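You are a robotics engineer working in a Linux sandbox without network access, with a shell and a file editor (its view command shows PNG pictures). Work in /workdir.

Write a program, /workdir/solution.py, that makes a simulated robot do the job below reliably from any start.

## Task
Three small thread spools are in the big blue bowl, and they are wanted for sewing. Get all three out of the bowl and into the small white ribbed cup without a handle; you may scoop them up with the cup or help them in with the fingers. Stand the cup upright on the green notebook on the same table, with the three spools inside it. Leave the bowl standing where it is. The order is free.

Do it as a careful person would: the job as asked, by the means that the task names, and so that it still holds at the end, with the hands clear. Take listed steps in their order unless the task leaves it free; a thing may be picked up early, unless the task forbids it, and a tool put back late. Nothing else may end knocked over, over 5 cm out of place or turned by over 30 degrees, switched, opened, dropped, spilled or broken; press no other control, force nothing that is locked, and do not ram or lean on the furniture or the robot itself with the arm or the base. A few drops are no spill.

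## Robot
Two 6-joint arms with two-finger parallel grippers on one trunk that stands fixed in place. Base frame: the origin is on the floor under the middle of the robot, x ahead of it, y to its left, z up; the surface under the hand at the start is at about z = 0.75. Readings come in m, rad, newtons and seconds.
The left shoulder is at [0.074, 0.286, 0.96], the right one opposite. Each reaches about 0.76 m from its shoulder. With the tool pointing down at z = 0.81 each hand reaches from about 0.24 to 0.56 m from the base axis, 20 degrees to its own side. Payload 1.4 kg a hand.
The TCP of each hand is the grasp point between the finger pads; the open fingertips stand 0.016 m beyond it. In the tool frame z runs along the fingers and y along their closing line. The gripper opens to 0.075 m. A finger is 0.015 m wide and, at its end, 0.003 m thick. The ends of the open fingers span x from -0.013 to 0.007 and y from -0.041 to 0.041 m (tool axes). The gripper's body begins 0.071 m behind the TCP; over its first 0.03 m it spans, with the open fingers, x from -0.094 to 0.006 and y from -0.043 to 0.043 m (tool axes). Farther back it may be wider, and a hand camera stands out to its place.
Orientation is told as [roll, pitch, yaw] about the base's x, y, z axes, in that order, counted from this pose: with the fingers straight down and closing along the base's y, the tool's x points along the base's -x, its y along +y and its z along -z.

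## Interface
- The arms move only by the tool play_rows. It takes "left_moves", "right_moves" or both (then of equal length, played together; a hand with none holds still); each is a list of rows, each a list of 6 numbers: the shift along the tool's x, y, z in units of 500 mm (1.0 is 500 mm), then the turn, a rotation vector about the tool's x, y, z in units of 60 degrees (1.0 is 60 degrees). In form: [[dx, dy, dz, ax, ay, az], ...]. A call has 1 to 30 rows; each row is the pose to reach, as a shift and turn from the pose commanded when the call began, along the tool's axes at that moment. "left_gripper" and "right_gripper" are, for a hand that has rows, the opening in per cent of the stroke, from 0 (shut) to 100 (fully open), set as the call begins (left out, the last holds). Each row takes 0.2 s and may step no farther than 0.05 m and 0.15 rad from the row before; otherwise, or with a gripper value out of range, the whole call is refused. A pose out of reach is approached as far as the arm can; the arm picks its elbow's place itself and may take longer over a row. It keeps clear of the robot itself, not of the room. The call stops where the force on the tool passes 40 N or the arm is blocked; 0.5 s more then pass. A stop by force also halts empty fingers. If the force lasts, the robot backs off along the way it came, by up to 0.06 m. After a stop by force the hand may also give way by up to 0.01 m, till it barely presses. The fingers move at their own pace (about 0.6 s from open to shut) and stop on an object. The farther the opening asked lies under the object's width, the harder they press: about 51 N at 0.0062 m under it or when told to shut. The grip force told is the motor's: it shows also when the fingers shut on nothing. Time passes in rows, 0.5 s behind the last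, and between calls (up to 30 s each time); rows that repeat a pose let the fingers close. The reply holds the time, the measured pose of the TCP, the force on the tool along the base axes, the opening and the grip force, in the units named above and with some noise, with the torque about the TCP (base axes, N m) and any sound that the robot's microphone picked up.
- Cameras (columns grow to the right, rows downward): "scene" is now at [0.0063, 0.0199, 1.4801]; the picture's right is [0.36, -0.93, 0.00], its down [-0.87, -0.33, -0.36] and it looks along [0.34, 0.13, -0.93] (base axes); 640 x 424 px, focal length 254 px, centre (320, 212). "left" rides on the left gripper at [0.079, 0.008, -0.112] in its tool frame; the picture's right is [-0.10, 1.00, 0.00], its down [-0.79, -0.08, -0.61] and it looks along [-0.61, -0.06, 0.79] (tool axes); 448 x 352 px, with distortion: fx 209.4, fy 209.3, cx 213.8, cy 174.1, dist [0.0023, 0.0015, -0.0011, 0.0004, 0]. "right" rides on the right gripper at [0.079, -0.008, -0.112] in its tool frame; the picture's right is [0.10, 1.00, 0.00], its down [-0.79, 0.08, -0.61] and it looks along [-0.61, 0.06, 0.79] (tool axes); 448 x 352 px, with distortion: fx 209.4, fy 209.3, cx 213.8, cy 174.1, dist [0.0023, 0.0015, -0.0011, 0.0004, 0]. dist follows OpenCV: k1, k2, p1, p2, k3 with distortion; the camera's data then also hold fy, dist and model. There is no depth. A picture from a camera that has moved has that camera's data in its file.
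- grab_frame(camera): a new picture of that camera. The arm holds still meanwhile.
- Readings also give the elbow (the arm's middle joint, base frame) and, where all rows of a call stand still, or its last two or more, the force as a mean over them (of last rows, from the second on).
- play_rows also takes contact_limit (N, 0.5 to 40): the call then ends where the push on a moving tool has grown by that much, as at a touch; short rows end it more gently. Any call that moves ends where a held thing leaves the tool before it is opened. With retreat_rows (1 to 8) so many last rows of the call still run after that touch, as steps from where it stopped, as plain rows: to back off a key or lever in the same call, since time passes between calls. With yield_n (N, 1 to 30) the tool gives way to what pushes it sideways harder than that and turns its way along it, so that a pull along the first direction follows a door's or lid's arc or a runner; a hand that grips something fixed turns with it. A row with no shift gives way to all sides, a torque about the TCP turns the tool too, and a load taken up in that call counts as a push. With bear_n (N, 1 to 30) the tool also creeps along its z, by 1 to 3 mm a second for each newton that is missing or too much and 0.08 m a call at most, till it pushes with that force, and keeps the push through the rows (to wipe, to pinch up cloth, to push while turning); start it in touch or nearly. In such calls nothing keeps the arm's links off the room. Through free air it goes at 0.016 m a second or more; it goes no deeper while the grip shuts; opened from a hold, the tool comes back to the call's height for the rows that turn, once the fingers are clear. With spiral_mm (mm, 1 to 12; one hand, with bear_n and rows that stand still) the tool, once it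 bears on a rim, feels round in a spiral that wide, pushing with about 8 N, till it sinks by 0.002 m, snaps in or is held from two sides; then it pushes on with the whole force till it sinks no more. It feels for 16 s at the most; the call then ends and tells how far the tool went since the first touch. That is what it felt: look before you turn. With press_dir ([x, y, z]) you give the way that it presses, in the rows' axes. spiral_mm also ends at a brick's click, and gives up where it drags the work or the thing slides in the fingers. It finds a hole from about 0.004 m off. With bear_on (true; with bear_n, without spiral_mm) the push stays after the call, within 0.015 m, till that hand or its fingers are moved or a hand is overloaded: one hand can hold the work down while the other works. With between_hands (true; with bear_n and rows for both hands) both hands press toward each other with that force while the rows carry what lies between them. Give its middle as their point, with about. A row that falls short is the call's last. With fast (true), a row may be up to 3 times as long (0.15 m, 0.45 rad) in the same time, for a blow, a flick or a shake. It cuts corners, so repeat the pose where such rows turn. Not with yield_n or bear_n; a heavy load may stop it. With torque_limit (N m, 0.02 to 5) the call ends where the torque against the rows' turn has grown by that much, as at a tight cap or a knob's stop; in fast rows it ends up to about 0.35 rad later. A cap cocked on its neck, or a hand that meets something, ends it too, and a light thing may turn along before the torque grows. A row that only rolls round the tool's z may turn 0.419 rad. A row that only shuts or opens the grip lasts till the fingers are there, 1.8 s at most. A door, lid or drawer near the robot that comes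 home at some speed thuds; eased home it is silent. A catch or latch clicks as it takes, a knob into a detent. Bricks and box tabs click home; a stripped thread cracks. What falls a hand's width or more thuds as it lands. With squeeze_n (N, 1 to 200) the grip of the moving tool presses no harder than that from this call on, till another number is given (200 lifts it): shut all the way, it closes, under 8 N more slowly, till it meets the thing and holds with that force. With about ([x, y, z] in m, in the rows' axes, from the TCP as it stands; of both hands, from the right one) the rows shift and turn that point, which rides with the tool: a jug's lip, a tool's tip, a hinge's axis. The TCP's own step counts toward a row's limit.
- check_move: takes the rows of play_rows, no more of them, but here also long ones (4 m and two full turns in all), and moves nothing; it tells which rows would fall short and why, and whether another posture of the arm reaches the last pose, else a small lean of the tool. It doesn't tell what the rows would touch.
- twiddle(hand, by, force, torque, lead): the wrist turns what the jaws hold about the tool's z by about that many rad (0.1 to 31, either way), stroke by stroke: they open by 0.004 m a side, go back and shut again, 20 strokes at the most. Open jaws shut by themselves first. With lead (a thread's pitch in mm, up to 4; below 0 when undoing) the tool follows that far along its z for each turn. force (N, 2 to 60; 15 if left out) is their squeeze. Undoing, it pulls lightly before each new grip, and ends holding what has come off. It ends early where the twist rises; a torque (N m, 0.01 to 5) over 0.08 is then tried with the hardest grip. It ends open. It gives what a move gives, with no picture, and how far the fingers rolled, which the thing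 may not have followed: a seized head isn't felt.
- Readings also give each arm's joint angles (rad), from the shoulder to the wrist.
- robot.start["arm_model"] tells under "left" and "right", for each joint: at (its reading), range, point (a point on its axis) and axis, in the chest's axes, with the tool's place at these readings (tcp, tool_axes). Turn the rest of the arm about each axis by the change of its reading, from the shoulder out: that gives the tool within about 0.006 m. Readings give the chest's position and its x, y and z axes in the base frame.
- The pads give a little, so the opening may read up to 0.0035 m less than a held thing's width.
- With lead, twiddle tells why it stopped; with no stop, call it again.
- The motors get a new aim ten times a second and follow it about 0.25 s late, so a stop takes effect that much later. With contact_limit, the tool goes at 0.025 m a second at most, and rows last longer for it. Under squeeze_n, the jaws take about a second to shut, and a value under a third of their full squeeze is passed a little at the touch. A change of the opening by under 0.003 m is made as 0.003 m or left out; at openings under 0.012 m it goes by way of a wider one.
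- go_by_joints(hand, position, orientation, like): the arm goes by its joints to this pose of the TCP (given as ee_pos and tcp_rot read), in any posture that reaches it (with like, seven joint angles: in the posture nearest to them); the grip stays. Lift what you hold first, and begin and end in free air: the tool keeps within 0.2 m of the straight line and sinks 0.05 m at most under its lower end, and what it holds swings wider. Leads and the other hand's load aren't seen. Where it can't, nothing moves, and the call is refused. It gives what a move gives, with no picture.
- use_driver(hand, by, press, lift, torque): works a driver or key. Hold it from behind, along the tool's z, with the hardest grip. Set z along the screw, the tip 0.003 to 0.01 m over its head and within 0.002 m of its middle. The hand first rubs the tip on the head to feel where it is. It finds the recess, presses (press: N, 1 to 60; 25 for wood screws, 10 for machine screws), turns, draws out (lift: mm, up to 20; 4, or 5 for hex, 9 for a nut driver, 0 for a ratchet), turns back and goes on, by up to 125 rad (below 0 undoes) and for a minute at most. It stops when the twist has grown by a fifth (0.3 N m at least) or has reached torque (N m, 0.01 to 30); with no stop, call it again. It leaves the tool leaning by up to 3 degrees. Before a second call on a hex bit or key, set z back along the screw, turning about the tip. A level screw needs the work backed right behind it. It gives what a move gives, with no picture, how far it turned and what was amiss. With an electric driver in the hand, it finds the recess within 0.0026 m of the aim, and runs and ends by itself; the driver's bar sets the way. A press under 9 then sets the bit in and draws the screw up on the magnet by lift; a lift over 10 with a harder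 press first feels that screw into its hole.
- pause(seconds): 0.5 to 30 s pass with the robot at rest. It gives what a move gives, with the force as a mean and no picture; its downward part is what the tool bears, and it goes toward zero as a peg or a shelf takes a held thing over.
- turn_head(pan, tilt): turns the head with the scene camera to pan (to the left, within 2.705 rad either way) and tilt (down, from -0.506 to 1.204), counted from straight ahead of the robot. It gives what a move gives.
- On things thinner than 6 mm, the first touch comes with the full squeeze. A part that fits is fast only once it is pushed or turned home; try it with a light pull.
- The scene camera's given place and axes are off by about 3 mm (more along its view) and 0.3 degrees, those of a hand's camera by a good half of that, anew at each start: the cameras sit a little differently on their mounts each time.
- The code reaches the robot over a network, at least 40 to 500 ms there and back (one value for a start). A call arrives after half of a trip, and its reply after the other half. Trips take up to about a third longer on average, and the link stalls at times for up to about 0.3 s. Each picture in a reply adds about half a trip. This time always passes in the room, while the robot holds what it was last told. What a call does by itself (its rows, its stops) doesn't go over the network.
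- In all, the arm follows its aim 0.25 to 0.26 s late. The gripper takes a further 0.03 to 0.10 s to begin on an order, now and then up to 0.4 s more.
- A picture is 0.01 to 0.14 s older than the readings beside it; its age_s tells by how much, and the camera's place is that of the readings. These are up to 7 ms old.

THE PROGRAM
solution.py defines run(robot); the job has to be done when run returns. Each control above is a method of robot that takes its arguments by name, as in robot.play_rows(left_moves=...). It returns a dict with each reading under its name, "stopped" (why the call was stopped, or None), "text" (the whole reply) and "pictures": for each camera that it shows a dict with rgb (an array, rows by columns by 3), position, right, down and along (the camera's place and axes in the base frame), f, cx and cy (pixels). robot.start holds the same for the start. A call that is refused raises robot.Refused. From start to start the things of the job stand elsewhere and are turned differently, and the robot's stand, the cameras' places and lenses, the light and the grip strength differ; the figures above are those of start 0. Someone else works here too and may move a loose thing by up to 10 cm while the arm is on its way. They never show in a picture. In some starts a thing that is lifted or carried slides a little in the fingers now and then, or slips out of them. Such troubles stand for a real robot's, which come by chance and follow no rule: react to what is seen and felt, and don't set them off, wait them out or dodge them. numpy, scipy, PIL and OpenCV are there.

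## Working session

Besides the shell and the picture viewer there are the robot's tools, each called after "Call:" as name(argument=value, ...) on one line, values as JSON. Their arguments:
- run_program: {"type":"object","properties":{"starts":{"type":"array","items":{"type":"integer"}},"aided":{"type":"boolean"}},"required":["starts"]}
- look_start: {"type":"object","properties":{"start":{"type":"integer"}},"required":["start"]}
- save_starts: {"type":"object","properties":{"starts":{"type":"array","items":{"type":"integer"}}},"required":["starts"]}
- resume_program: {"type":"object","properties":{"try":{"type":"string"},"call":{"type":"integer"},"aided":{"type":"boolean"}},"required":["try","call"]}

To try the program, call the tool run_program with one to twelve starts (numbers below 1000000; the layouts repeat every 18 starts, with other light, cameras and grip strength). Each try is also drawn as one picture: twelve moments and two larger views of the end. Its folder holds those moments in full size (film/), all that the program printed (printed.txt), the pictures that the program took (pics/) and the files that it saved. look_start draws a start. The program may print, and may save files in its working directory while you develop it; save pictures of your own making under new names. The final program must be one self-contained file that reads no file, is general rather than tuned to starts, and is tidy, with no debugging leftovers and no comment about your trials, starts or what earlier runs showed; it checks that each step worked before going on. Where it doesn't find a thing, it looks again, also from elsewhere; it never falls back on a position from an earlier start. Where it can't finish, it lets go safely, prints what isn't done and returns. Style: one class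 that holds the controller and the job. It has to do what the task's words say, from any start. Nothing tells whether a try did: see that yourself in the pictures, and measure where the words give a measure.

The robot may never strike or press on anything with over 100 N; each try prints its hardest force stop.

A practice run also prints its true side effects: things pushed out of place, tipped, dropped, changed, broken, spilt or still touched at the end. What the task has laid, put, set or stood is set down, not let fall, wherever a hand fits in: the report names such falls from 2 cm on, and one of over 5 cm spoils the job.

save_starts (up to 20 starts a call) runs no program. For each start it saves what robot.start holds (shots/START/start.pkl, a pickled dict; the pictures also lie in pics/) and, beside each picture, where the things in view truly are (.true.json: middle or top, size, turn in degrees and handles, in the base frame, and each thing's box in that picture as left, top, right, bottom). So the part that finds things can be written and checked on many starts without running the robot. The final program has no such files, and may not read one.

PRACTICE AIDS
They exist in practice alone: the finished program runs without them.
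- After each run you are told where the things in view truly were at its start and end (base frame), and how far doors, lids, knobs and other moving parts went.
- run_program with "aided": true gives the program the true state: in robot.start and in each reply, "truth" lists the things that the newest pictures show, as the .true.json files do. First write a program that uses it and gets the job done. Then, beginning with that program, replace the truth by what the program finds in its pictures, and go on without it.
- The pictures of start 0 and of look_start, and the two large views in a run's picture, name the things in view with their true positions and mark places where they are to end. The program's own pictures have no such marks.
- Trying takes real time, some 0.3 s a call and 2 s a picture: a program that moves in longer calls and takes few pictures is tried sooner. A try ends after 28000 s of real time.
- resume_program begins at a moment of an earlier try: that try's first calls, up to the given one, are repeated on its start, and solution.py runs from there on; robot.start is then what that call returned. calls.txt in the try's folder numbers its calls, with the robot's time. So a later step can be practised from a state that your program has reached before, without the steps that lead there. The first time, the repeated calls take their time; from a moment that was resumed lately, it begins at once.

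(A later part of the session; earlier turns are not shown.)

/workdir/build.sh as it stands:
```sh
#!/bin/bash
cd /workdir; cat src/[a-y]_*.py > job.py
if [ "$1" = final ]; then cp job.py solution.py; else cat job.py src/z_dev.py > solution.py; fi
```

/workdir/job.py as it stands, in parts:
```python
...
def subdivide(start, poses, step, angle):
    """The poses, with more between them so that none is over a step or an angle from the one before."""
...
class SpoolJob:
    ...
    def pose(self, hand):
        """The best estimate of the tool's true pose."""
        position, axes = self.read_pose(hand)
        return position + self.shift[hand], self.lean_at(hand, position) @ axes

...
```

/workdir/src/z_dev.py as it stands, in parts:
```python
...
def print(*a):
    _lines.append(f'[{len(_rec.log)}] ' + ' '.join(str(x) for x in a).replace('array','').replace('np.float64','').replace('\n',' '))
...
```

```bash
cd /workdir && cat src/d_job.py; cat src/z_dev.py
```

```text
    # ------------------------------------------------------------------ planning

    def hand_points(self, opening):
        """Points on the fingers, the gripper's body and the camera's housing, in the tool frame."""
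        points = [CAMERA_POINT + 0.02 * (2 * np.array(corner) - 1) for corner in np.ndindex(2, 2, 2)]
        points += itertools.product((-0.094, -0.044, 0.006), (-0.043, 0.0, 0.043), (-0.071,))
        for rise in (0, 0.005, 0.01, 0.015, 0.02, 0.025, 0.03, 0.037, 0.047, 0.06):
            thickness = np.interp(rise, (0, 0.021, 0.037, 0.06), (0.003, 0.007, 0.014, 0.028))
            for part in np.linspace(0, 1, 4):
                for y in (opening / 2, opening / 2 + 0.003 + (thickness - 0.003) * (1 - 0.6 * part)):
                    x = 0.006 - part * (0.01 + 0.9 * rise)
                    points += [(x, y, 0.016 - rise), (x, -y, 0.016 - rise)]
        return np.array(points)

    def over_finger(self, tilt, depth):
        """The point in the tool frame that lies midway across the fingers, a depth above their ends."""
        upward = tool_axes(0.0, tilt).T @ UP
        middle = unit(np.array([-0.42, 0.0, -1.0]))
        return FINGERTIP + middle * (depth - 0.005 * abs(np.sin(tilt))) / (middle @ upward)

    def underside(self, axes):
        """The way from the TCP to the middle of where the held thing would stand, with the tool at these axes."""
        centre, axis = axes @ self.held[0], axes @ self.held[1]
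        if self.load == "spool":
            return centre - self.spool_height(axis) * UP
        return centre - CUP["height"] * axis - CUP["foot"] * norm(axis[:2]) * UP

    def wall_gap(self, points, kind):
        """The distance of points from a vessel's wall."""
        vessel, rim = VESSELS[kind], self.rims[kind]
        half = vessel["wall"] / 2
        top = np.array([vessel["radius"] - half, -half])
        down = np.array([vessel["inner"] + half, vessel["floor"] - vessel["height"]]) - top
        offset = np.stack([norm((points - rim)[..., :2]), points[..., 2] - rim[2]], -1) - top
        return norm(offset - np.clip(offset @ down / (down @ down), 0, 1)[..., None] * down) - half

    def spool_gap(self, points, spool):
        """The distance of points from a spool; negative inside it."""
        along = (points - spool[0]) @ spool[1]
        across = norm(points - spool[0] - along[..., None] * spool[1])
        beyond = np.stack([np.abs(along) - SPOOL_HALF, across - SPOOL_RADIUS], -1)
        return norm(np.maximum(beyond, 0)) + np.minimum(beyond.max(axis=-1), 0)

    def clearance(self, points, spools, kinds=("bowl", "cup")):
        """How close each set of points comes to these spools and vessels."""
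        gaps = [self.wall_gap(points, kind) for kind in kinds] + [self.spool_gap(points, s) for s in spools]
        return np.min(gaps, axis=(0, -1))

    def clutter_cost(self, points):
        """A cost for points that may be near other things: both over them and in line with them from the head."""
        gaps = np.maximum(self.on_map(self.table["free"], points), self.on_map(self.table["free"], self.behind(points)))
        return 150 * max(0.02 - gaps.min(), 0)

    def cheapest(self, hand, options, lift):
        """Of (cost, pose, ...) options, the cheapest that can be reached, also when lifted.

        A pose costs more for each time that one like it was gone for already.
        """

        def cost(option):
            position, axes = option[1]
            return option[0] + 1.5 * sum(norm(position - p) < 0.012 and np.trace(axes.T @ a) > 2.85 for p, a in self.tried)

        for option in sorted(options, key=cost):
            position, axes = option[1]
            if self.reaches(hand, position + lift * UP, axes) and self.reaches(hand, position, axes):
                self.tried.append(option[1])
                return option
        raise RuntimeError(f"the work is out of the {hand} hand's reach")

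    def hand_for(self, *points):
        """The hand that reaches these points more easily; in doubt, the one that is at work."""
        return min(HANDS, key=lambda hand: max(self.distance(hand, p) for p in points) - 0.03 * (hand == self.hand))

    def room(self, points):
        """How far a cup at these points would be from the bowl and the other things."""
        from_bowl = norm((points - self.rims["bowl"])[..., :2]) - BOWL["radius"]
        return np.minimum(self.on_map(self.table["free"], points), from_bowl) - CUP["radius"]

    def awkwardness(self, points):
        """How unhandy these places are for filling the cup and for carrying it on."""
        cost = norm((points - self.rims["bowl"])[..., :2])
        for hand, easy in (("right", 0.44), ("left", 0.5)):
            distance = self.distance(hand, points)
            cost += 2 * np.maximum(distance - easy, 0) + 2 * np.maximum(0.33 - distance, 0)
        return cost

    def loading_place(self):
        """A free place on the table, near the bowl and within easy reach of both hands."""
        points = self.table_points(TABLE_Z)[::2, ::2].reshape(-1, 3)
        slack = np.minimum.reduce([self.room(points) - 0.004,
                                   self.on_map(self.table["inside"], points) - CUP["radius"] + 0.012,
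                                   -self.notebook_margin(points) - CUP["radius"]])
        return points[np.argmin(20 * np.maximum(0.018 - slack, 0) + self.awkwardness(points))]

    def cup_route(self, start, goal):
        """Points, a short way apart, along which the cup stays over the table and clear of things."""
        bends = lattice((start + goal) / 2, 0.3, 0.012)
        parts = np.linspace(0, 1, 31)[:, None, None]
        tracks = (1 - parts) ** 2 * start + 2 * parts * (1 - parts) * bends + parts ** 2 * goal
        tight = np.maximum(0.025 - self.room(tracks), 0)
        overhang = np.maximum(0.04 - self.on_map(self.table["inside"], tracks), 0)
        length = norm(np.diff(tracks, axis=0)).sum(axis=0)
        cost = length + 3000 * np.mean(tight ** 2, axis=0) + 1000 * np.mean(overhang ** 2, axis=0)
        best = np.argmin(cost)
        return tracks[np.linspace(0, 30, 2 + int(length[best] / 0.05)).round().astype(int), best]

    def spools(self, kind):
        """The spools that were last seen in a vessel."""
        return [(self.rims[kind] + centre, axis) for centre, axis in self.contents[kind]]

    def next_slot(self):
        """Where the next spool should stand, from the cup's centre, so that a gap stays for a finger."""
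        rim = self.rims["cup"]
        side = heading(self.azimuth("left", rim) + np.pi / 2)
        gap = bearing(-side if side @ (self.rims["bowl"] - rim) > 0 else side)
        for angle in (np.pi, 1.25, -1.25, 0.0):
            slot = 0.0205 * heading(gap + angle)
            if all(norm((centre - slot)[:2]) > 0.02 for centre, _ in self.contents["cup"]):
                break
        return slot

    # ------------------------------------------------------------------ looking closely

    def look_at(self, hand, point, distance, roll=0.0):
        """The open hand's view of a point from a distance, from as nearly above as the arm reaches."""
        ahead = self.cameras[hand]["origin"] + distance * SIGHT
        for tilt in np.arange(-0.15, 0.9, 0.1):
            axes = tool_axes(self.azimuth(hand, point), tilt) @ turn(roll * UP)
            if self.reaches(hand, point - axes @ ahead, axes):
                break
        self.travel(hand, point - axes @ ahead, axes, STROKE)
        return self.hand_view(hand)

    def inspect(self, kind, expected, hand=None):
        """Count the spools in a vessel, from other sides too while fewer are seen than expected."""
        rim, spools = self.rims[kind], []
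        hand = hand or self.hand_for(rim)
        second = other_hand(hand) if self.distance(other_hand(hand), rim) < 0.58 else hand
        for eye, roll in ((hand, (0.0, 0.4, -0.4)[self.setbacks % 3]), (hand, 0.9), (second, -0.7)):
            view = self.look_at(eye, rim, VESSELS[kind]["look"], roll)
            self.anchor(eye, view, kind)
            spools = max(self.spools_in(view, kind), spools, key=len)
            if len(spools) >= expected:
                break
        self.contents[kind] = [(centre - rim, axis) for centre, axis in spools]
        print("inspect", kind, self.contents[kind])
        return len(spools)

    def find_stray(self):
        """A spool that has fallen on the table or the notebook, or None."""
        self.survey()
        now, first = self.table, self.first_table
        change = norm(now["colours"] - first["colours"]) * ~(now["vessels"] | first["vessels"]) * (now["inside"] > 0)
        change = (blur(change, 2.5) - blur(change, 10.0)).ravel()
        points = self.table_points(TABLE_Z).reshape(-1, 3)
        places = [points[i] for i in peaks(points, change, 0.05, 5) if change[i] > 6]
        print("stray places", places, [change[i] for i in peaks(points, change, 0.05, 5)])
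        places += [self.behind(rim + VESSELS[kind]["radius"] * heading(bearing(rim))) for kind, rim in self.rims.items()]
        for place in places:
            hand = self.hand_for(place)
            if self.distance(hand, place) < 0.66:
                spool = self.spool_near(self.look_at(hand, place + 0.015 * UP, 0.24), place)
                if spool is not None:
                    return spool
        return None

    def home_in(self, hand, locate, *heights):
        """Come down on the pose that locate(view) gives, lining up over it at each of the heights.

        Returns how far above that pose the hand was held up.
        """
        for height, below in zip(heights, heights[1:] + (0.0,)):
            for tolerance in (0.0025, 0.0025, 0.0035, 0.0045):
                position, axes = locate(self.hand_view(hand))
                error = position + height * UP - self.pose(hand)[0]
                print("home", height, error, self.shift[hand], self.settle(hand, position + height * UP, axes))
                if norm(error[:2]) < tolerance and abs(error[2]) < 2 * tolerance:
                    break
            else:
                raise RuntimeError(f"the {hand} hand could not be lined up")
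            left = self.lower(hand, position + below * UP, axes)
            print("left", left, position + below * UP - self.pose(hand)[0])
            if left > 0.005:
                break
        return left + below

    # ------------------------------------------------------------------ moving the cup

    def pinch_options(self, hand, goal):
        """Poses in which to pinch the cup's wall, with their costs."""
        rim, points = self.rims["cup"], self.hand_points(PINCH_OPENING)
        least = max(self.easy_tilt(hand, rim, 0.35), self.easy_tilt(hand, goal, 0.35))
        for swing, tilt, side, depth in itertools.product(np.arange(-1.6, 1.61, 0.1), least + np.arange(3) * 0.12, (1, -1),
                                                          (0.031, 0.027, 0.023, 0.015)):
            axes = tool_axes(self.azimuth(hand, rim) + swing, tilt)
            position = rim + side * 0.04 * axes[:, 1] - axes @ self.over_finger(tilt, depth)
            gap = self.clearance(position + points @ axes.T, self.spools("cup"), ("bowl",))
            cost = 400 * max(0.003 - gap, 0) + 30 * max(0.015 - gap, 0) + self.clutter_cost(position + points @ axes.T)
            cost += 0.6 * abs(swing) + 2 * tilt + 5 * self.distance(hand, position) - 60 * depth
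            yield cost, (position, axes), gap

    def take_cup(self, hand, goal):
        """Pinch the cup's wall so that the hand can take it to a goal."""
        self.inspect("cup", len(self.contents["cup"]), hand)
        cost, pose, gap = self.cheapest(hand, self.pinch_options(hand, goal), 0.06)
        print("pinch", pose[0] - self.rims["cup"], "gap", gap, cost)

        def locate(view):
            self.anchor(hand, view, "cup")
            return pose

        self.travel(hand, pose[0] + 0.06 * UP, pose[1], PINCH_OPENING)
        if self.home_in(hand, locate, 0.04) > 0.007:
            raise RuntimeError("a finger did not get into the cup")
        self.grip(hand, "cup", (self.rims["cup"], UP))

    def watch_cup(self, hand):
        """Measure anew how the cup hangs in the fingers."""
        (position, axes), view = self.pose(hand), self.hand_view(hand)
        centres = lattice(position + axes @ self.held[0], 0.02, 0.004, np.arange(-7, 2) * 0.005)
        for rim, axis in self.rim_fits(view, "cup", tilted(centres, np.arange(-2, 3) * 0.12), [0.02, 0.02, 0.02, 0.1, 0.1])[:1]:
            self.held = (rim - position) @ axes, axis @ axes
            print("held cup", self.held, self.width(hand))

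    def carry_cup(self, goal):
        """Take the cup, low over the table, to a place on it or on the notebook, and stand it there."""
        start = self.rims["cup"]
        hand = self.hand_for(start, goal)
        self.take_cup(hand, goal)
        route, first_axes = self.cup_route(start, goal), self.pose(hand)[1]
        height = self.ground(route).max() + 0.023

        def over(point, z=height):
            axes = turn((self.azimuth(hand, point) - self.azimuth(hand, start)) * UP) @ first_axes
            return at_height(point, z) - self.underside(axes), axes

        self.settle(hand, *over(start), 0.004, 2)
        for before, point in zip(route, route[1:]):
            self.watch_cup(hand)
            self.move(hand, [over(before), over(point)], 0.018)
        self.watch_cup(hand)
        if self.notebook_margin(goal) > 0:
            print("notebook", self.notebook)
            self.notebook = self.find_notebook(self.head_view(), self.notebook) or self.notebook
            print("notebook", self.notebook)
            goal = self.notebook[0]
        self.settle(hand, *over(goal), 0.004, 2)
        self.set_down(hand, *over(goal, goal[2]))
        self.survey()
        print("cup now", self.rims["cup"], "goal", goal)

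    # ------------------------------------------------------------------ moving spools

    def pick_options(self, hand, spool, others):
        """Poses in which to take a spool near the end that is to be its top, with their costs."""
        (centre, axis), points = spool, self.hand_points(PICK_OPENING)
        azimuth, floor = self.azimuth(hand, centre), centre[2] - self.spool_height(axis)
        if abs(axis[2]) > 0.9:
            least = max(self.easy_tilt(hand, point, 0.3) for point in (centre, self.rims["cup"]))
            grips = [(UP, tilt, 0.0185, self.over_finger(tilt, 0.013), 3 * tilt) for tilt in least + np.arange(3) * 0.1]
        else:
            grips = [(top, tilt, 0.008, self.over_finger(0.0, 0.008), 4 + 4 * abs(tilt - np.clip(tilt, *PLACE_TILTS[0])))
                     for top in (axis, -axis) for tilt in np.outer((1, -1), np.arange(0.9, 1.6, 0.15)).ravel()]
        for (top, tilt, along, pad, cost), yaw in itertools.product(grips, np.arange(-3.2, 3.1, 0.2)):
            axes = turn_between(UP, top) @ tool_axes(azimuth + yaw, tilt)
            swing = abs(wrap(bearing(axes[:, 1]) - np.pi / 2 - azimuth))
            if axes[2, 2] < -0.6 and swing < 1.85:
                position = centre + along * top - axes @ pad
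                hand_there = position + points @ axes.T
                gap = min(self.clearance(hand_there, others), hand_there[:, 2].min() - floor + 0.003)
                cost += 300 * max(0.006 - gap, 0) + 0.5 * swing + self.clutter_cost(hand_there)
                yield cost, (position, axes), (centre, top), gap

    def pick_spool(self, hand, spools, kind):
        """Take the handiest of these spools, which are in the bowl or, with no kind of vessel, in the open."""
        options = [option + (index,) for index, spool in enumerate(spools)
                   for option in self.pick_options(hand, spool, spools[:index] + spools[index + 1:])]
        cost, (position, axes), spool, gap, index = self.cheapest(hand, options, 0.078)
        print("pick", spool, "gap", gap, cost)
        offset = position - spool[0]

        def locate(view):
            nonlocal spool
            if kind is not None:
                self.anchor(hand, view, kind)
            spool = self.spool_again(view, spool, kind)
            return spool[0] + offset, axes

        self.travel(hand, position + 0.06 * UP, axes, PICK_OPENING)
        if self.home_in(hand, locate, 0.026 if spool[1][2] > 0.9 else 0.034) > 0.005:
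            raise RuntimeError("the fingers did not get round the spool")
        self.grip(hand, "spool", spool)
        self.held = tuple(vector * [1, 0, 1] for vector in self.held)
        if kind is not None:
            del self.contents[kind][index]

    def best_slot(self, kind, axes):
        """The cost and the pose of standing the held spool in a vessel, with room round it and the fingers."""
        vessel, spools = VESSELS[kind], self.spools(kind)
        slots = lattice(np.zeros(3), vessel["inner"] - SPOOL_RADIUS, vessel["inner"] / 25)
        positions = self.rims[kind] + (vessel["floor"] - vessel["height"] - 0.001) * UP + slots - self.underside(axes)
        body = np.vstack([ring(SPOOL_RADIUS, 16)[0] + along * UP for along in (-0.02, 0, 0.02)])
        body = self.held[0] + body @ turn_between(UP, unit(self.held[1])).T
        gaps = np.minimum(self.clearance(positions[:, None] + body @ axes.T, spools, (kind,)),
                          self.clearance(positions[:, None] + self.hand_points(HOLD_OPENING) @ axes.T, spools))
        costs = 500 * np.maximum(vessel["spacing"] - gaps, 0) + 200 * norm(slots - self.next_slot() * (kind == "cup"))
        return costs.min(), (positions[np.argmin(costs)], axes), gaps[np.argmin(costs)]

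    def place_options(self, hand, kind):
        """Poses in which to stand the held spool in a vessel, as upright as may be, with their costs."""
        azimuth, (position, axes) = self.azimuth(hand, self.rims[kind]), self.pose(hand)
        now = wrap(bearing(axes[:, 1]) - np.pi / 2 - self.azimuth(hand, position))
        upright = np.arctan2(-self.held[1][0], -self.held[1][2])
        for tilt in {np.clip(upright, *limits) for limits in PLACE_TILTS}:
            for swing in np.arange(max(now - 2.2, -1.6), min(now + 2.2, 1.61), 0.16):
                cost, pose, gap = self.best_slot(kind, tool_axes(azimuth + swing, tilt))
                yield cost + 0.2 * abs(swing) + 0.15 * abs(swing - now) + 8 * abs(tilt - upright), pose, gap

    def place_spool(self, hand, kind):
        """Lift the held spool over the rims and stand it in a vessel."""
        cost, (goal, axes), gap = self.cheapest(hand, self.place_options(hand, kind), 0.075)
        print("slot", goal + self.underside(axes) - self.rims[kind], "gap", gap, cost, "held", self.held)
        height = self.rims["bowl"][2] + 0.018
        position, start_axes = self.pose(hand)
        self.move(hand, [(at_height(position, height - self.underside(start_axes)[2]), start_axes)], 0.018)
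        self.move(hand, [(at_height(goal, height - self.underside(axes)[2]), axes)], 0.025)

        def locate(view):
            self.anchor(hand, view, kind)
            if (self.pose(hand)[0] + self.underside(axes))[2] > self.rims["cup"][2]:
                self.held = self.held_spool(hand, view)
            return self.best_slot(kind, axes)[1]

        if self.home_in(hand, locate, 0.053, 0.024) > 0.015:
            raise RuntimeError(f"the spool did not go into the {kind}")
        self.set_down(hand, self.pose(hand)[0], axes)

    # ------------------------------------------------------------------ the job

    def load_spool(self):
        """Put one more spool into the cup, or first bring the cup near. False if none is found outside it."""
        missing = SPOOL_COUNT - len(self.contents["cup"])
        if self.inspect("bowl", missing):
            kind, spools = "bowl", self.spools("bowl")
        else:
            kind, spools = None, [self.find_stray() if missing else None]
            if spools[0] is None:
                return False
        hand, cup, place = self.hand_for(self.rims["bowl"] if kind else spools[0][0]), self.rims["cup"], self.loading_place()
        handy = norm((cup - place)[:2]) < 0.04 or self.awkwardness(cup) < self.awkwardness(place) + 0.08
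        print("loading place", place, "cup", cup, handy)
        if handy or (kind is None and self.distance(hand, cup) < 0.5):
            self.pick_spool(hand, spools, kind)
            self.place_spool(hand, "cup")
            self.stowed = min(self.stowed + 1, SPOOL_COUNT)
        else:
            self.carry_cup(place)
        return True

    def is_delivered(self):
        return self.notebook_margin(self.rims["cup"]) > CUP["radius"] + 0.008

    def step(self):
        """See how the job stands and do the next thing. False if there is nothing left to do."""
        if min(self.inspect("cup", self.stowed), self.stowed) < SPOOL_COUNT and self.load_spool():
            return True
        self.survey()
        if self.is_delivered():
            return False
        cup, goal = self.rims["cup"], self.notebook[0]
        too_far = self.distance(self.hand_for(goal), cup) > 0.6
        self.carry_cup(self.loading_place() if too_far else goal)
        return True

    def free_hand(self):
        """Set down what the hand holds, a spool back in the bowl if that can be done, and lift the hand clear."""
        hand = self.hand
        if self.load == "spool" and self.holds(hand, "spool"):
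            with contextlib.suppress(RuntimeError):
                self.place_spool(hand, "bowl")
        if self.load and self.holds(hand, self.load):
            position, axes = self.pose(hand)
            foot = position + self.underside(axes)
            self.set_down(hand, position - (foot[2] - self.ground(foot)) * UP, axes)
        self.let_go(hand)
        self.shift[hand], self.lean[hand] = np.zeros(3), np.zeros(3)

    def run(self):
        for hand in HANDS:
            self.hand_view(hand, self.robot.start["pictures"][hand])
        in_order, finished = False, False
        for _ in range(MOST_STEPS):
            try:
                if not in_order:
                    self.free_hand()
                    self.survey()
                    print("survey", self.rims, self.notebook)
                in_order, finished = True, not self.step()
            except (RuntimeError, self.robot.Refused) as setback:
                print(f"Setback: {setback}.")
                in_order, self.setbacks = False, self.setbacks + 1
            if finished:
                break
        else:
            with contextlib.suppress(RuntimeError, self.robot.Refused):
                self.free_hand()
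                self.park(self.hand)
        self.report(finished)

    def report(self, finished):
        seen = len(self.contents["cup"])
        if finished and seen == SPOOL_COUNT:
            print(f"Done: the cup stands on the notebook with all three spools in it. {self.setbacks}")
        else:
            where = "stands on" if finished else "was not seen standing on"
            print(f"Not done: {seen} of the three spools were seen in the cup, which {where} the notebook.")


def run(robot):
    SpoolJob(robot).run()


# ---- development wrapper (not part of the final program) ----
import pickle, traceback
np.set_printoptions(precision=4, suppress=True, linewidth=200)
class _Rec:
    def __init__(s, robot): s.r = robot; s.start = robot.start; s.Refused = robot.Refused; s.log = []
    def __getattr__(s, name):
        def call(**kw):
            rep = getattr(s.r, name)(**kw)
            keep = dict(rep)
            keep['pictures'] = {k: {**v, 'rgb': cv2.imencode('.png', v['rgb'])[1]} for k, v in rep['pictures'].items()}
            s.log.append((name, kw, keep)); return rep
        return call
_lines = []
def print(*a):
    _lines.append(f'[{len(_rec.log)}] ' + ' '.join(str(x) for x in a).replace('array','').replace('np.float64','').replace('\n',' '))
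def run(robot):
    global _rec
    rec = _rec = _Rec(robot)
    try:
        SpoolJob(rec).run()
    except Exception:
        print(traceback.format_exc())
    finally:
        open('notes.txt', 'w').write('\n'.join(_lines) + '\n')
        import builtins; builtins.print(_lines[-1][-600:])
        pickle.dump((robot.start, rec.log), open('log.pkl', 'wb'))
```

```bash
cd /workdir && ./build.sh && cat ev.py && cat tl.py && cat pics.py && ls runs | tail -30
```

```text
"""events of aided runs: things that moved while not held, slides, stops"""
import pickle,sys,numpy as np
from job import *
np.set_printoptions(precision=3,suppress=True,linewidth=220)
for run in sys.argv[1:]:
    start,log=pickle.load(open(f'runs/{run}/log.pkl','rb')); print('==',run)
    last={}; held=None; spools=[np.array(t['centre']) for t in start.get('truth',[]) if t['name']=='thread spool']; tilts=[0]*3
    for i,(n,kw,r) in enumerate(log,1):
        if n!='play_rows': continue
        h='left' if 'left_moves' in kw else 'right'
        p=np.array(r[h+'_ee_pos']); A=Rotation.from_euler('xyz',r[h+'_tcp_rot']).as_matrix()@TOOL_DOWN; w=r[h+'_gripper_width']; g=r[h+'_finger_force']
        if r['stopped']: print(i,'STOP',r['stopped'],'w',w)
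        for l in r['text'].split('\n'):
            if l.startswith(('sound','heard')): print(i,l)
        T=r.get('truth',[])
        for t in T:
            c=np.array(t['centre']); k=t['name']
            if k in('sorting dish','washing bowl','notebook'):
                if k in last and norm(c-last[k])>0.004 and not(k=='sorting dish' and g>10 and w<.015): print(i,k,'moved',last[k],c-last[k],'tcp',p)
                last[k]=c
        if g>10:
            k='sorting dish' if (w<.015 and held is None) or (held and held[0]=='sorting dish') else 'thread spool'
            C=[t for t in T if t['name']==k]
            if C:
                t=min(C,key=lambda t:norm(t['centre']-p)); rel=(t['centre']-p)@A
                if held and (norm(rel-held[1])>0.005 or abs(t['tilt']-held[2])>4 or abs(w-held[3])>.001): print(i,k,'in hand',held[1],'->',rel,'tilt',held[2],t['tilt'],'w',held[3],w,'at',t['centre'],'rows',len(kw[h+'_moves']))
                held=(k,rel,t['tilt'],w)
        else: held=None
        tl=sorted(t['tilt'] for t in T if t['name']=='thread spool' and t['tilt']>8)
        if tl!=last.get('tl',[]) and len([t for t in T if t['name']=='thread spool'])==3: print(i,'spool tilts',tl); last['tl']=tl
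"""timeline of a run: python tl.py RUN [from to]"""
import pickle,sys,numpy as np
np.set_printoptions(precision=4,suppress=True,linewidth=220)
start,log=pickle.load(open(f'runs/{sys.argv[1]}/log.pkl','rb'))
a,b=(int(x) for x in sys.argv[2:4]) if len(sys.argv)>2 else (0,9999)
for i,(n,kw,r) in enumerate(log,1):
    if not a<=i<=b: continue
    h='left' if 'left_moves' in kw or kw.get('camera')=='left' else 'right'
    s=f"{i} {n[:4]} {h[0]} "
    if n=='play_rows':
        s+=f"n{len(kw[h+'_moves'])} t{r['time']:.1f} p{np.array(r[h+'_ee_pos'])} F{np.array(r[h+'_ft_force']).round(0)} w{r[h+'_gripper_width']} g{r[h+'_finger_force']:.0f} {r['stopped'] or ''}"
        for l in r['text'].split('\n'):
            if 'sound' in l.lower() or 'heard' in l.lower(): s+=' '+l
    for t in r.get('truth',[]):
        if t['name'] in ('sorting dish',) or (t['name']=='thread spool' and '-s' in sys.argv):
            s+=f" | {t['name'][0]}{np.array(t['centre'])} {t.get('tilt')}"
    print(s)
"""python pics.py RUN:a-b RUN:call ... : montage of logged pictures"""
import pickle,sys,cv2,numpy as np
ims=[]; cache={}
for arg in sys.argv[1:]:
    run,r=arg.split(':')
    if run not in cache: cache[run]=pickle.load(open(f'runs/{run}/log.pkl','rb'))[1]
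    log=cache[run]
    for part in r.split(','):
      a=[int(x) for x in part.split('-')]
      for i in range(a[0],min(a[-1],len(log))+1):
        for k,p in log[i-1][2]['pictures'].items():
            im=cv2.resize(cv2.imdecode(p['rgb'],1)[...,::-1],(400,314),interpolation=cv2.INTER_AREA); cv2.putText(im,f'{run} {i} {k}',(3,305),0,.55,(0,0,255),2); ims.append(im)
ims+= [ims[0]*0]*(-len(ims)%4)
cv2.imwrite('/tmp/m.png',np.vstack([np.hstack(ims[i:i+4]) for i in range(0,len(ims),4)]))
005_start2
005_start3
005_start4
005_start5
006_start2
006_start3
006_start4
006_start6
007_start0
007_start1
007_start5
008_start0
008_start1
008_start5
009_start0
009_start1
009_start10
009_start11
009_start5
009_start7
009_start8
009_start9
010_start1
010_start12
010_start13
010_start14
010_start15
010_start16
010_start17
010_start9
```

Call:
run_program(starts=[13,1,12,17,31,20], aided=true)

```text
start 13: the program ran to its end; ended at 253 s after 224 calls; force stops 0; side effects: none; picture: runs/011_start13/film.png
truly, at the start (base frame, m): thread spool middle [0.57, -0.08, 0.775], turned 90.0 degrees; sorting dish middle [0.577, -0.238, 0.773], turned 36.0 degrees; thread spool middle [0.57, -0.02, 0.775], turned 90.0 degrees; thread spool middle [0.52, -0.05, 0.775], turned 90.0 degrees; notebook middle [0.45, 0.167, 0.756], turned 6.0 degrees; washing bowl middle [0.55, -0.05, 0.781], turned 90.0 degrees; felt pen cap middle [0.731, -0.315, 0.888], turned -141.0 degrees; roller drum middle [0.675, 0.15, 0.766], turned to 0.6 degrees (shut 0.0, open 360.0); felt pen cap middle [0.731, -0.334, 0.894], turned -91.0 degrees; gel pen cap middle [0.742, -0.297, 0.882], turned 172.0 degrees; rubber roller middle [0.684, 0.084, 0.762], turned 98.0 degrees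; ballpoint pen cap middle [0.756, -0.287, 0.876], turned 127.0 degrees; felt pen cap middle [0.742, -0.351, 0.886], turned -41.0 degrees
truly, at the end (base frame, m): thread spool middle [0.467, 0.157, 0.792], turned -124.0 degrees; sorting dish middle [0.45, 0.167, 0.786], turned 94.0 degrees; thread spool middle [0.431, 0.167, 0.792], turned -162.0 degrees; thread spool middle [0.458, 0.188, 0.792], turned 154.0 degrees; notebook middle [0.45, 0.167, 0.756], turned 6.0 degrees
truly, parts that move: roller drum turns from 0 (shut) to 360 (open) degrees: 0.6 at the start, 0.6 to 0.6 on the way, 0.6 at the end
[224] Done: the cup stands on the notebook with all three spools in it. 0

start 1: the program ran to its end; ended at 286 s after 237 calls; force stops 0; side effects: none; picture: runs/011_start1/film.png
truly, at the start (base frame, m): thread spool middle [0.57, -0.08, 0.775], turned 90.0 degrees; sorting dish middle [0.593, -0.321, 0.773], turned 141.0 degrees; thread spool middle [0.57, -0.02, 0.775], turned 90.0 degrees; thread spool middle [0.52, -0.05, 0.775], turned 90.0 degrees; notebook middle [0.465, 0.27, 0.756], turned -141.0 degrees; washing bowl middle [0.55, -0.05, 0.781], turned 90.0 degrees; roller drum middle [0.675, 0.15, 0.766], turned to 0.6 degrees (shut 0.0, open 360.0); rubber roller middle [0.684, 0.084, 0.762], turned 98.0 degrees; felt pen cap middle [0.732, -0.315, 0.888], turned -141.0 degrees; felt pen cap middle [0.731, -0.333, 0.894], turned -91.0 degrees; gel pen cap middle [0.742, -0.297, 0.882], turned 172.0 degrees
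truly, at the end (base frame, m): thread spool middle [0.478, 0.254, 0.792], turned -114.0 degrees; sorting dish middle [0.457, 0.258, 0.786], turned -128.0 degrees; thread spool middle [0.437, 0.255, 0.792], turned 80.0 degrees; thread spool middle [0.458, 0.282, 0.792], turned 145.0 degrees; notebook middle [0.465, 0.27, 0.756], turned -141.0 degrees
truly, parts that move: roller drum turns from 0 (shut) to 360 (open) degrees: 0.6 at the start, 0.6 to 0.6 on the way, 0.6 at the end
[237] Done: the cup stands on the notebook with all three spools in it. 1

start 12: the program ran to its end; ended at 285 s after 229 calls; force stops 0; side effects: none; picture: runs/011_start12/film.png
truly, at the start (base frame, m): thread spool middle [0.57, -0.13, 0.775], turned 90.0 degrees; sorting dish middle [0.537, -0.369, 0.773], turned 93.0 degrees; thread spool middle [0.57, -0.07, 0.775], turned 90.0 degrees; thread spool middle [0.52, -0.1, 0.775], turned 90.0 degrees; notebook middle [0.484, 0.15, 0.756], turned -127.0 degrees; washing bowl middle [0.55, -0.1, 0.781], turned 90.0 degrees
truly, at the end (base frame, m): thread spool middle [0.495, 0.132, 0.792], turned -122.0 degrees; sorting dish middle [0.478, 0.143, 0.786], turned 161.0 degrees; thread spool middle [0.462, 0.14, 0.792], turned 81.0 degrees; thread spool middle [0.484, 0.161, 0.792], turned 127.0 degrees; notebook middle [0.484, 0.15, 0.756], turned -127.0 degrees
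truly, parts that move: roller drum turns from 0 (shut) to 360 (open) degrees: 0.6 at the start, 0.6 to 0.6 on the way, 0.6 at the end
[229] Done: the cup stands on the notebook with all three spools in it. 0

start 17: the program ran to its end; ended at 278 s after 219 calls; force stops 0; side effects: none; picture: runs/011_start17/film.png
truly, at the start (base frame, m): thread spool middle [0.57, -0.08, 0.775], turned 90.0 degrees; sorting dish middle [0.557, -0.27, 0.773], turned -80.0 degrees; thread spool middle [0.57, -0.02, 0.775], turned 90.0 degrees; thread spool middle [0.52, -0.05, 0.775], turned 90.0 degrees; notebook middle [0.455, 0.167, 0.756], turned 24.0 degrees; washing bowl middle [0.55, -0.05, 0.781], turned 90.0 degrees; felt pen cap middle [0.731, -0.315, 0.888], turned -141.0 degrees; felt pen cap middle [0.731, -0.334, 0.894], turned -91.0 degrees; gel pen cap middle [0.742, -0.297, 0.882], turned 172.0 degrees; felt pen cap middle [0.742, -0.351, 0.886], turned -41.0 degrees; ballpoint pen cap middle [0.756, -0.287, 0.876], turned 127.0 degrees; felt pen middle [0.74, -0.316, 0.827], turned -141.0 degrees; felt pen middle [0.74, -0.331, 0.83], turned -91.0 degrees; permanent marker cap middle [0.77, -0.324, 0.877], turned 90.0 degrees
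truly, at the end (base frame, m): thread spool middle [0.47, 0.15, 0.792], turned -133.0 degrees; sorting dish middle [0.452, 0.161, 0.786], turned -16.0 degrees; thread spool middle [0.432, 0.166, 0.792], turned 61.0 degrees; thread spool middle [0.461, 0.183, 0.792], turned 124.0 degrees; notebook middle [0.455, 0.167, 0.756], turned 24.0 degrees
truly, parts that move: roller drum turns from 0 (shut) to 360 (open) degrees: 0.6 at the start, 0.6 to 0.6 on the way, 0.6 at the end
[219] Done: the cup stands on the notebook with all three spools in it. 0

start 31: the program ran to its end; ended at 255 s after 226 calls; force stops 0; side effects: none; picture: runs/011_start31/film.png
truly, at the start (base frame, m): thread spool middle [0.57, -0.08, 0.775], turned 90.0 degrees; sorting dish middle [0.577, -0.238, 0.773], turned 36.0 degrees; thread spool middle [0.57, -0.02, 0.775], turned 90.0 degrees; thread spool middle [0.52, -0.05, 0.775], turned 90.0 degrees; notebook middle [0.45, 0.167, 0.756], turned 6.0 degrees; washing bowl middle [0.55, -0.05, 0.781], turned 90.0 degrees
truly, at the end (base frame, m): thread spool middle [0.466, 0.162, 0.792], turned -127.0 degrees; sorting dish middle [0.452, 0.169, 0.786], turned 96.0 degrees; thread spool middle [0.435, 0.174, 0.792], turned 66.0 degrees; thread spool middle [0.459, 0.192, 0.792], turned 138.0 degrees; notebook middle [0.449, 0.169, 0.756], turned 5.0 degrees
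truly, parts that move: roller drum turns from 0 (shut) to 360 (open) degrees: 0.6 at the start, 0.6 to 0.6 on the way, 0.6 at the end
[226] Done: the cup stands on the notebook with all three spools in it. 0

start 20: the program ran to its end; ended at 315 s after 226 calls; force stops 0; side effects: none; picture: runs/011_start20/film.png
truly, at the start (base frame, m): thread spool middle [0.57, -0.08, 0.775], turned 90.0 degrees; sorting dish middle [0.608, -0.339, 0.773], turned -175.0 degrees; thread spool middle [0.57, -0.02, 0.775], turned 90.0 degrees; thread spool middle [0.52, -0.05, 0.775], turned 90.0 degrees; notebook middle [0.496, 0.234, 0.756], turned 164.0 degrees; washing bowl middle [0.55, -0.05, 0.781], turned 90.0 degrees; felt pen cap middle [0.731, -0.315, 0.888], turned -141.0 degrees; felt pen cap middle [0.731, -0.334, 0.894], turned -91.0 degrees; gel pen cap middle [0.742, -0.297, 0.882], turned 172.0 degrees; ballpoint pen cap middle [0.756, -0.287, 0.876], turned 127.0 degrees; felt pen cap middle [0.742, -0.351, 0.886], turned -41.0 degrees
truly, at the end (base frame, m): thread spool middle [0.51, 0.224, 0.792], turned -115.0 degrees; sorting dish middle [0.491, 0.233, 0.786], turned -96.0 degrees; thread spool middle [0.471, 0.233, 0.792], turned 81.0 degrees; thread spool middle [0.492, 0.254, 0.792], turned 145.0 degrees; notebook middle [0.496, 0.234, 0.756], turned 163.0 degrees
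truly, parts that move: roller drum turns from 0 (shut) to 360 (open) degrees: 0.6 at the start, 0.6 to 0.6 on the way, 0.6 at the end
[226] Done: the cup stands on the notebook with all three spools in it. 0
```

```bash
cd /workdir && python ev.py 011_start{13,1,12,17,31,20} 2>&1 | cut -c1-230; grep -h -i setback runs/011*/notes.txt; grep -n -i -B6 -A3 setback runs/010_start9/notes.txt runs/010_start12/notes.txt | cut -c1-260
```

```text
== 011_start13
71 thread spool in hand [0.004 0.011 0.013] -> [-0.003  0.012  0.015] tilt 1 1 w 0.0271 0.0271 at [0.428, 0.013, 0.854] rows 6
109 thread spool in hand [0.006 0.007 0.009] -> [ 0.002 -0.001  0.025] tilt 0 3 w 0.0271 0.0271 at [0.425, -0.03, 0.838] rows 22
150 thread spool in hand [-0.001  0.01   0.006] -> [-0.002  0.     0.022] tilt 0 3 w 0.0267 0.0267 at [0.402, -0.004, 0.837] rows 15
== 011_start1
9 sorting dish moved [ 0.593 -0.321  0.773] [ 0.038 -0.044  0.   ] tcp [ 0.579 -0.316  0.863]
11 sorting dish moved [ 0.631 -0.365  0.773] [ 0.017 -0.02   0.   ] tcp [ 0.217 -0.517  0.989]
== 011_start12
115 thread spool in hand [ 0.009 -0.002  0.025] -> [0.011 0.001 0.021] tilt 0 1 w 0.0268 0.0268 at [0.428, -0.073, 0.852] rows 22
156 thread spool in hand [ 0.007 -0.002  0.023] -> [ 0.002 -0.005  0.024] tilt 0 1 w 0.0267 0.0267 at [0.404, -0.046, 0.856] rows 7
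== 011_start17
105 thread spool in hand [ 0.016 -0.007  0.028] -> [0.021 0.002 0.021] tilt 1 2 w 0.027 0.027 at [0.425, -0.082, 0.854] rows 19
145 thread spool in hand [ 0.021 -0.008  0.028] -> [ 0.004 -0.008  0.03 ] tilt 0 2 w 0.0267 0.0267 at [0.398, -0.051, 0.859] rows 11
== 011_start31
73 thread spool in hand [0.004 0.012 0.013] -> [-0.002  0.016  0.016] tilt 0 0 w 0.0269 0.0269 at [0.408, 0.03, 0.851] rows 6
118 thread spool in hand [0.004 0.008 0.007] -> [-0.002 -0.     0.022] tilt 1 4 w 0.0269 0.0269 at [0.409, -0.008, 0.839] rows 21
155 thread spool in hand [0.002 0.01  0.007] -> [0.018 0.014 0.006] tilt 1 2 w 0.0267 0.0267 at [0.382, 0.026, 0.838] rows 9
== 011_start20
111 thread spool in hand [ 0.011 -0.004  0.027] -> [0.013 0.005 0.021] tilt 0 2 w 0.027 0.027 at [0.419, -0.062, 0.854] rows 21
149 thread spool in hand [ 0.017 -0.003  0.023] -> [ 0.015 -0.006  0.029] tilt 0 2 w 0.0267 0.0267 at [0.395, -0.028, 0.851] rows 9
[10] Setback: the cup has moved.
runs/010_start9/notes.txt-30-[82] left 0.000702774604484202 [ 0.0001 -0.0011 -0.0007]
runs/010_start9/notes.txt-31-[86] down [ 0.0003  0.0001 -0.0006] [-5.4, -5.2, 6.5]
runs/010_start9/notes.txt-32-[90] inspect cup [(([ 0.0158,  0.0135, -0.017 ]), ([-0.,  0.,  1.]))]
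runs/010_start9/notes.txt-33-[92] inspect bowl [(([ 0.0213, -0.0295, -0.0375]), ([-0.,  0.,  1.])), (([ 0.0199,  0.0306, -0.0375]), ([ 0., -0.,  1.]))]
runs/010_start9/notes.txt-34-[92] loading place [ 0.368 -0.032  0.75 ] cup [ 0.3682 -0.0322  0.796 ] True
runs/010_start9/notes.txt-35-[92] pick (([ 0.5278, -0.0243,  0.7755]), ([0., 0., 1.])) gap 0.00658244699957166 1.6886712776340311
runs/010_start9/notes.txt:36:[94] Setback: the spool is not seen where it was.
runs/010_start9/notes.txt-37-[96] survey {'bowl': ([0.5064, 0.0052, 0.813 ]), 'cup': ([ 0.3682, -0.0321,  0.796 ])} (([0.408, 0.24 , 0.763]), (0.08))
runs/010_start9/notes.txt-38-[98] inspect cup [(([ 0.016 ,  0.0133, -0.017 ]), ([-0., -0.,  1.]))]
runs/010_start9/notes.txt-39-[100] inspect bowl [(([-0.0283,  0.0083, -0.0375]), ([0., 0., 1.])), (([ 0.02  ,  0.0303, -0.0375]), ([0., 0., 1.]))]
--
runs/010_start12/notes.txt-35-[100] down [-0.0004  0.0002 -0.001 ] [-0.9, -1.3, 8.1]
runs/010_start12/notes.txt-36-[104] inspect cup [(([ 0.0163,  0.0126, -0.017 ]), ([-0., -0.,  1.]))]
runs/010_start12/notes.txt-37-[106] inspect bowl [(([ 0.0212, -0.0297, -0.0375]), ([-0.,  0.,  1.])), (([ 0.0199,  0.0302, -0.0375]), ([-0.,  0.,  1.]))]
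runs/010_start12/notes.txt-38-[106] loading place [ 0.416 -0.048  0.75 ] cup [ 0.4166 -0.0555  0.796 ] True
runs/010_start12/notes.txt-39-[106] pick (([ 0.5729, -0.1343,  0.7755]), ([0., 0., 1.])) gap 0.006616981599497248 1.5408088748752977
runs/010_start12/notes.txt-40-[111] home 0.026 [ 0.0012 -0.0039 -0.0319] [ 0.0008 -0.0051 -0.0014] [-0.0009 -0.0008  0.0013]
runs/010_start12/notes.txt:41:[112] Setback: the spool is not seen where it was.
runs/010_start12/notes.txt-42-[115] survey {'bowl': ([ 0.5517, -0.1047,  0.813 ]), 'cup': ([ 0.4167, -0.0554,  0.796 ])} (([0.48 , 0.14 , 0.763]), (0.92))
runs/010_start12/notes.txt-43-[117] inspect cup [(([ 0.0163,  0.0124, -0.017 ]), ([-0., -0.,  1.]))]
runs/010_start12/notes.txt-44-[119] inspect bowl [(([-0.0297, -0.0042, -0.0375]), ([0., 0., 1.])), (([ 0.0201,  0.03  , -0.0375]), ([-0.,  0.,  1.]))]
```

```bash
cd /workdir && cat > chaos.py <<'EOF'


# ---- recovery test (not part of the final program): lets a spool go in mid-air once ----
_Plain = SpoolJob
class SpoolJob(_Plain):
    def __init__(s, robot):
        super().__init__(robot)
        rng = np.random.default_rng(int(robot.start["pictures"]["scene"]["rgb"].sum()))
        s.which, s.phase, s.part = rng.integers(1, 4), rng.choice(PHASES), rng.uniform(0.15, 0.9)
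        s.picks, s.n = 0, 0
    def grip(s, hand, kind, thing):
        super().grip(hand, kind, thing)
        if kind == "spool": s.picks, s.n = s.picks + 1, 0
    def play(s, hand, aims, opening=None):
        if s.load == "spool" and s.picks == s.which:
            s.n += 1
            if s.n == s.phase:
                aims = subdivide(s.aim[hand], aims, 0.049, 0.145)
                super().play(hand, aims[:max(1, int(round(s.part * len(aims))))])
                s.load = None
                print("CHAOS", s.which, s.phase, s.part, s.pose(hand)[0])
                super().play(hand, [s.aim[hand]] * 4, 0.04)
                super().play(hand, [s.aim[hand]] * 4, 0.0)
                s.load = "spool"
                raise RuntimeError("the spool has left the fingers")
        super().play(hand, aims, opening)
EOF
cat > cbuild.sh <<'EOF'
#!/bin/bash
cd /workdir; cat src/[a-y]_*.py > job.py
(cat job.py; echo "PHASES = $1"; cat chaos.py src/z_dev.py) > solution.py
EOF
chmod +x cbuild.sh; ./cbuild.sh "[1, 2, 2, 2, 3]"; python -c "import solution"
```

```text
(no output)
```

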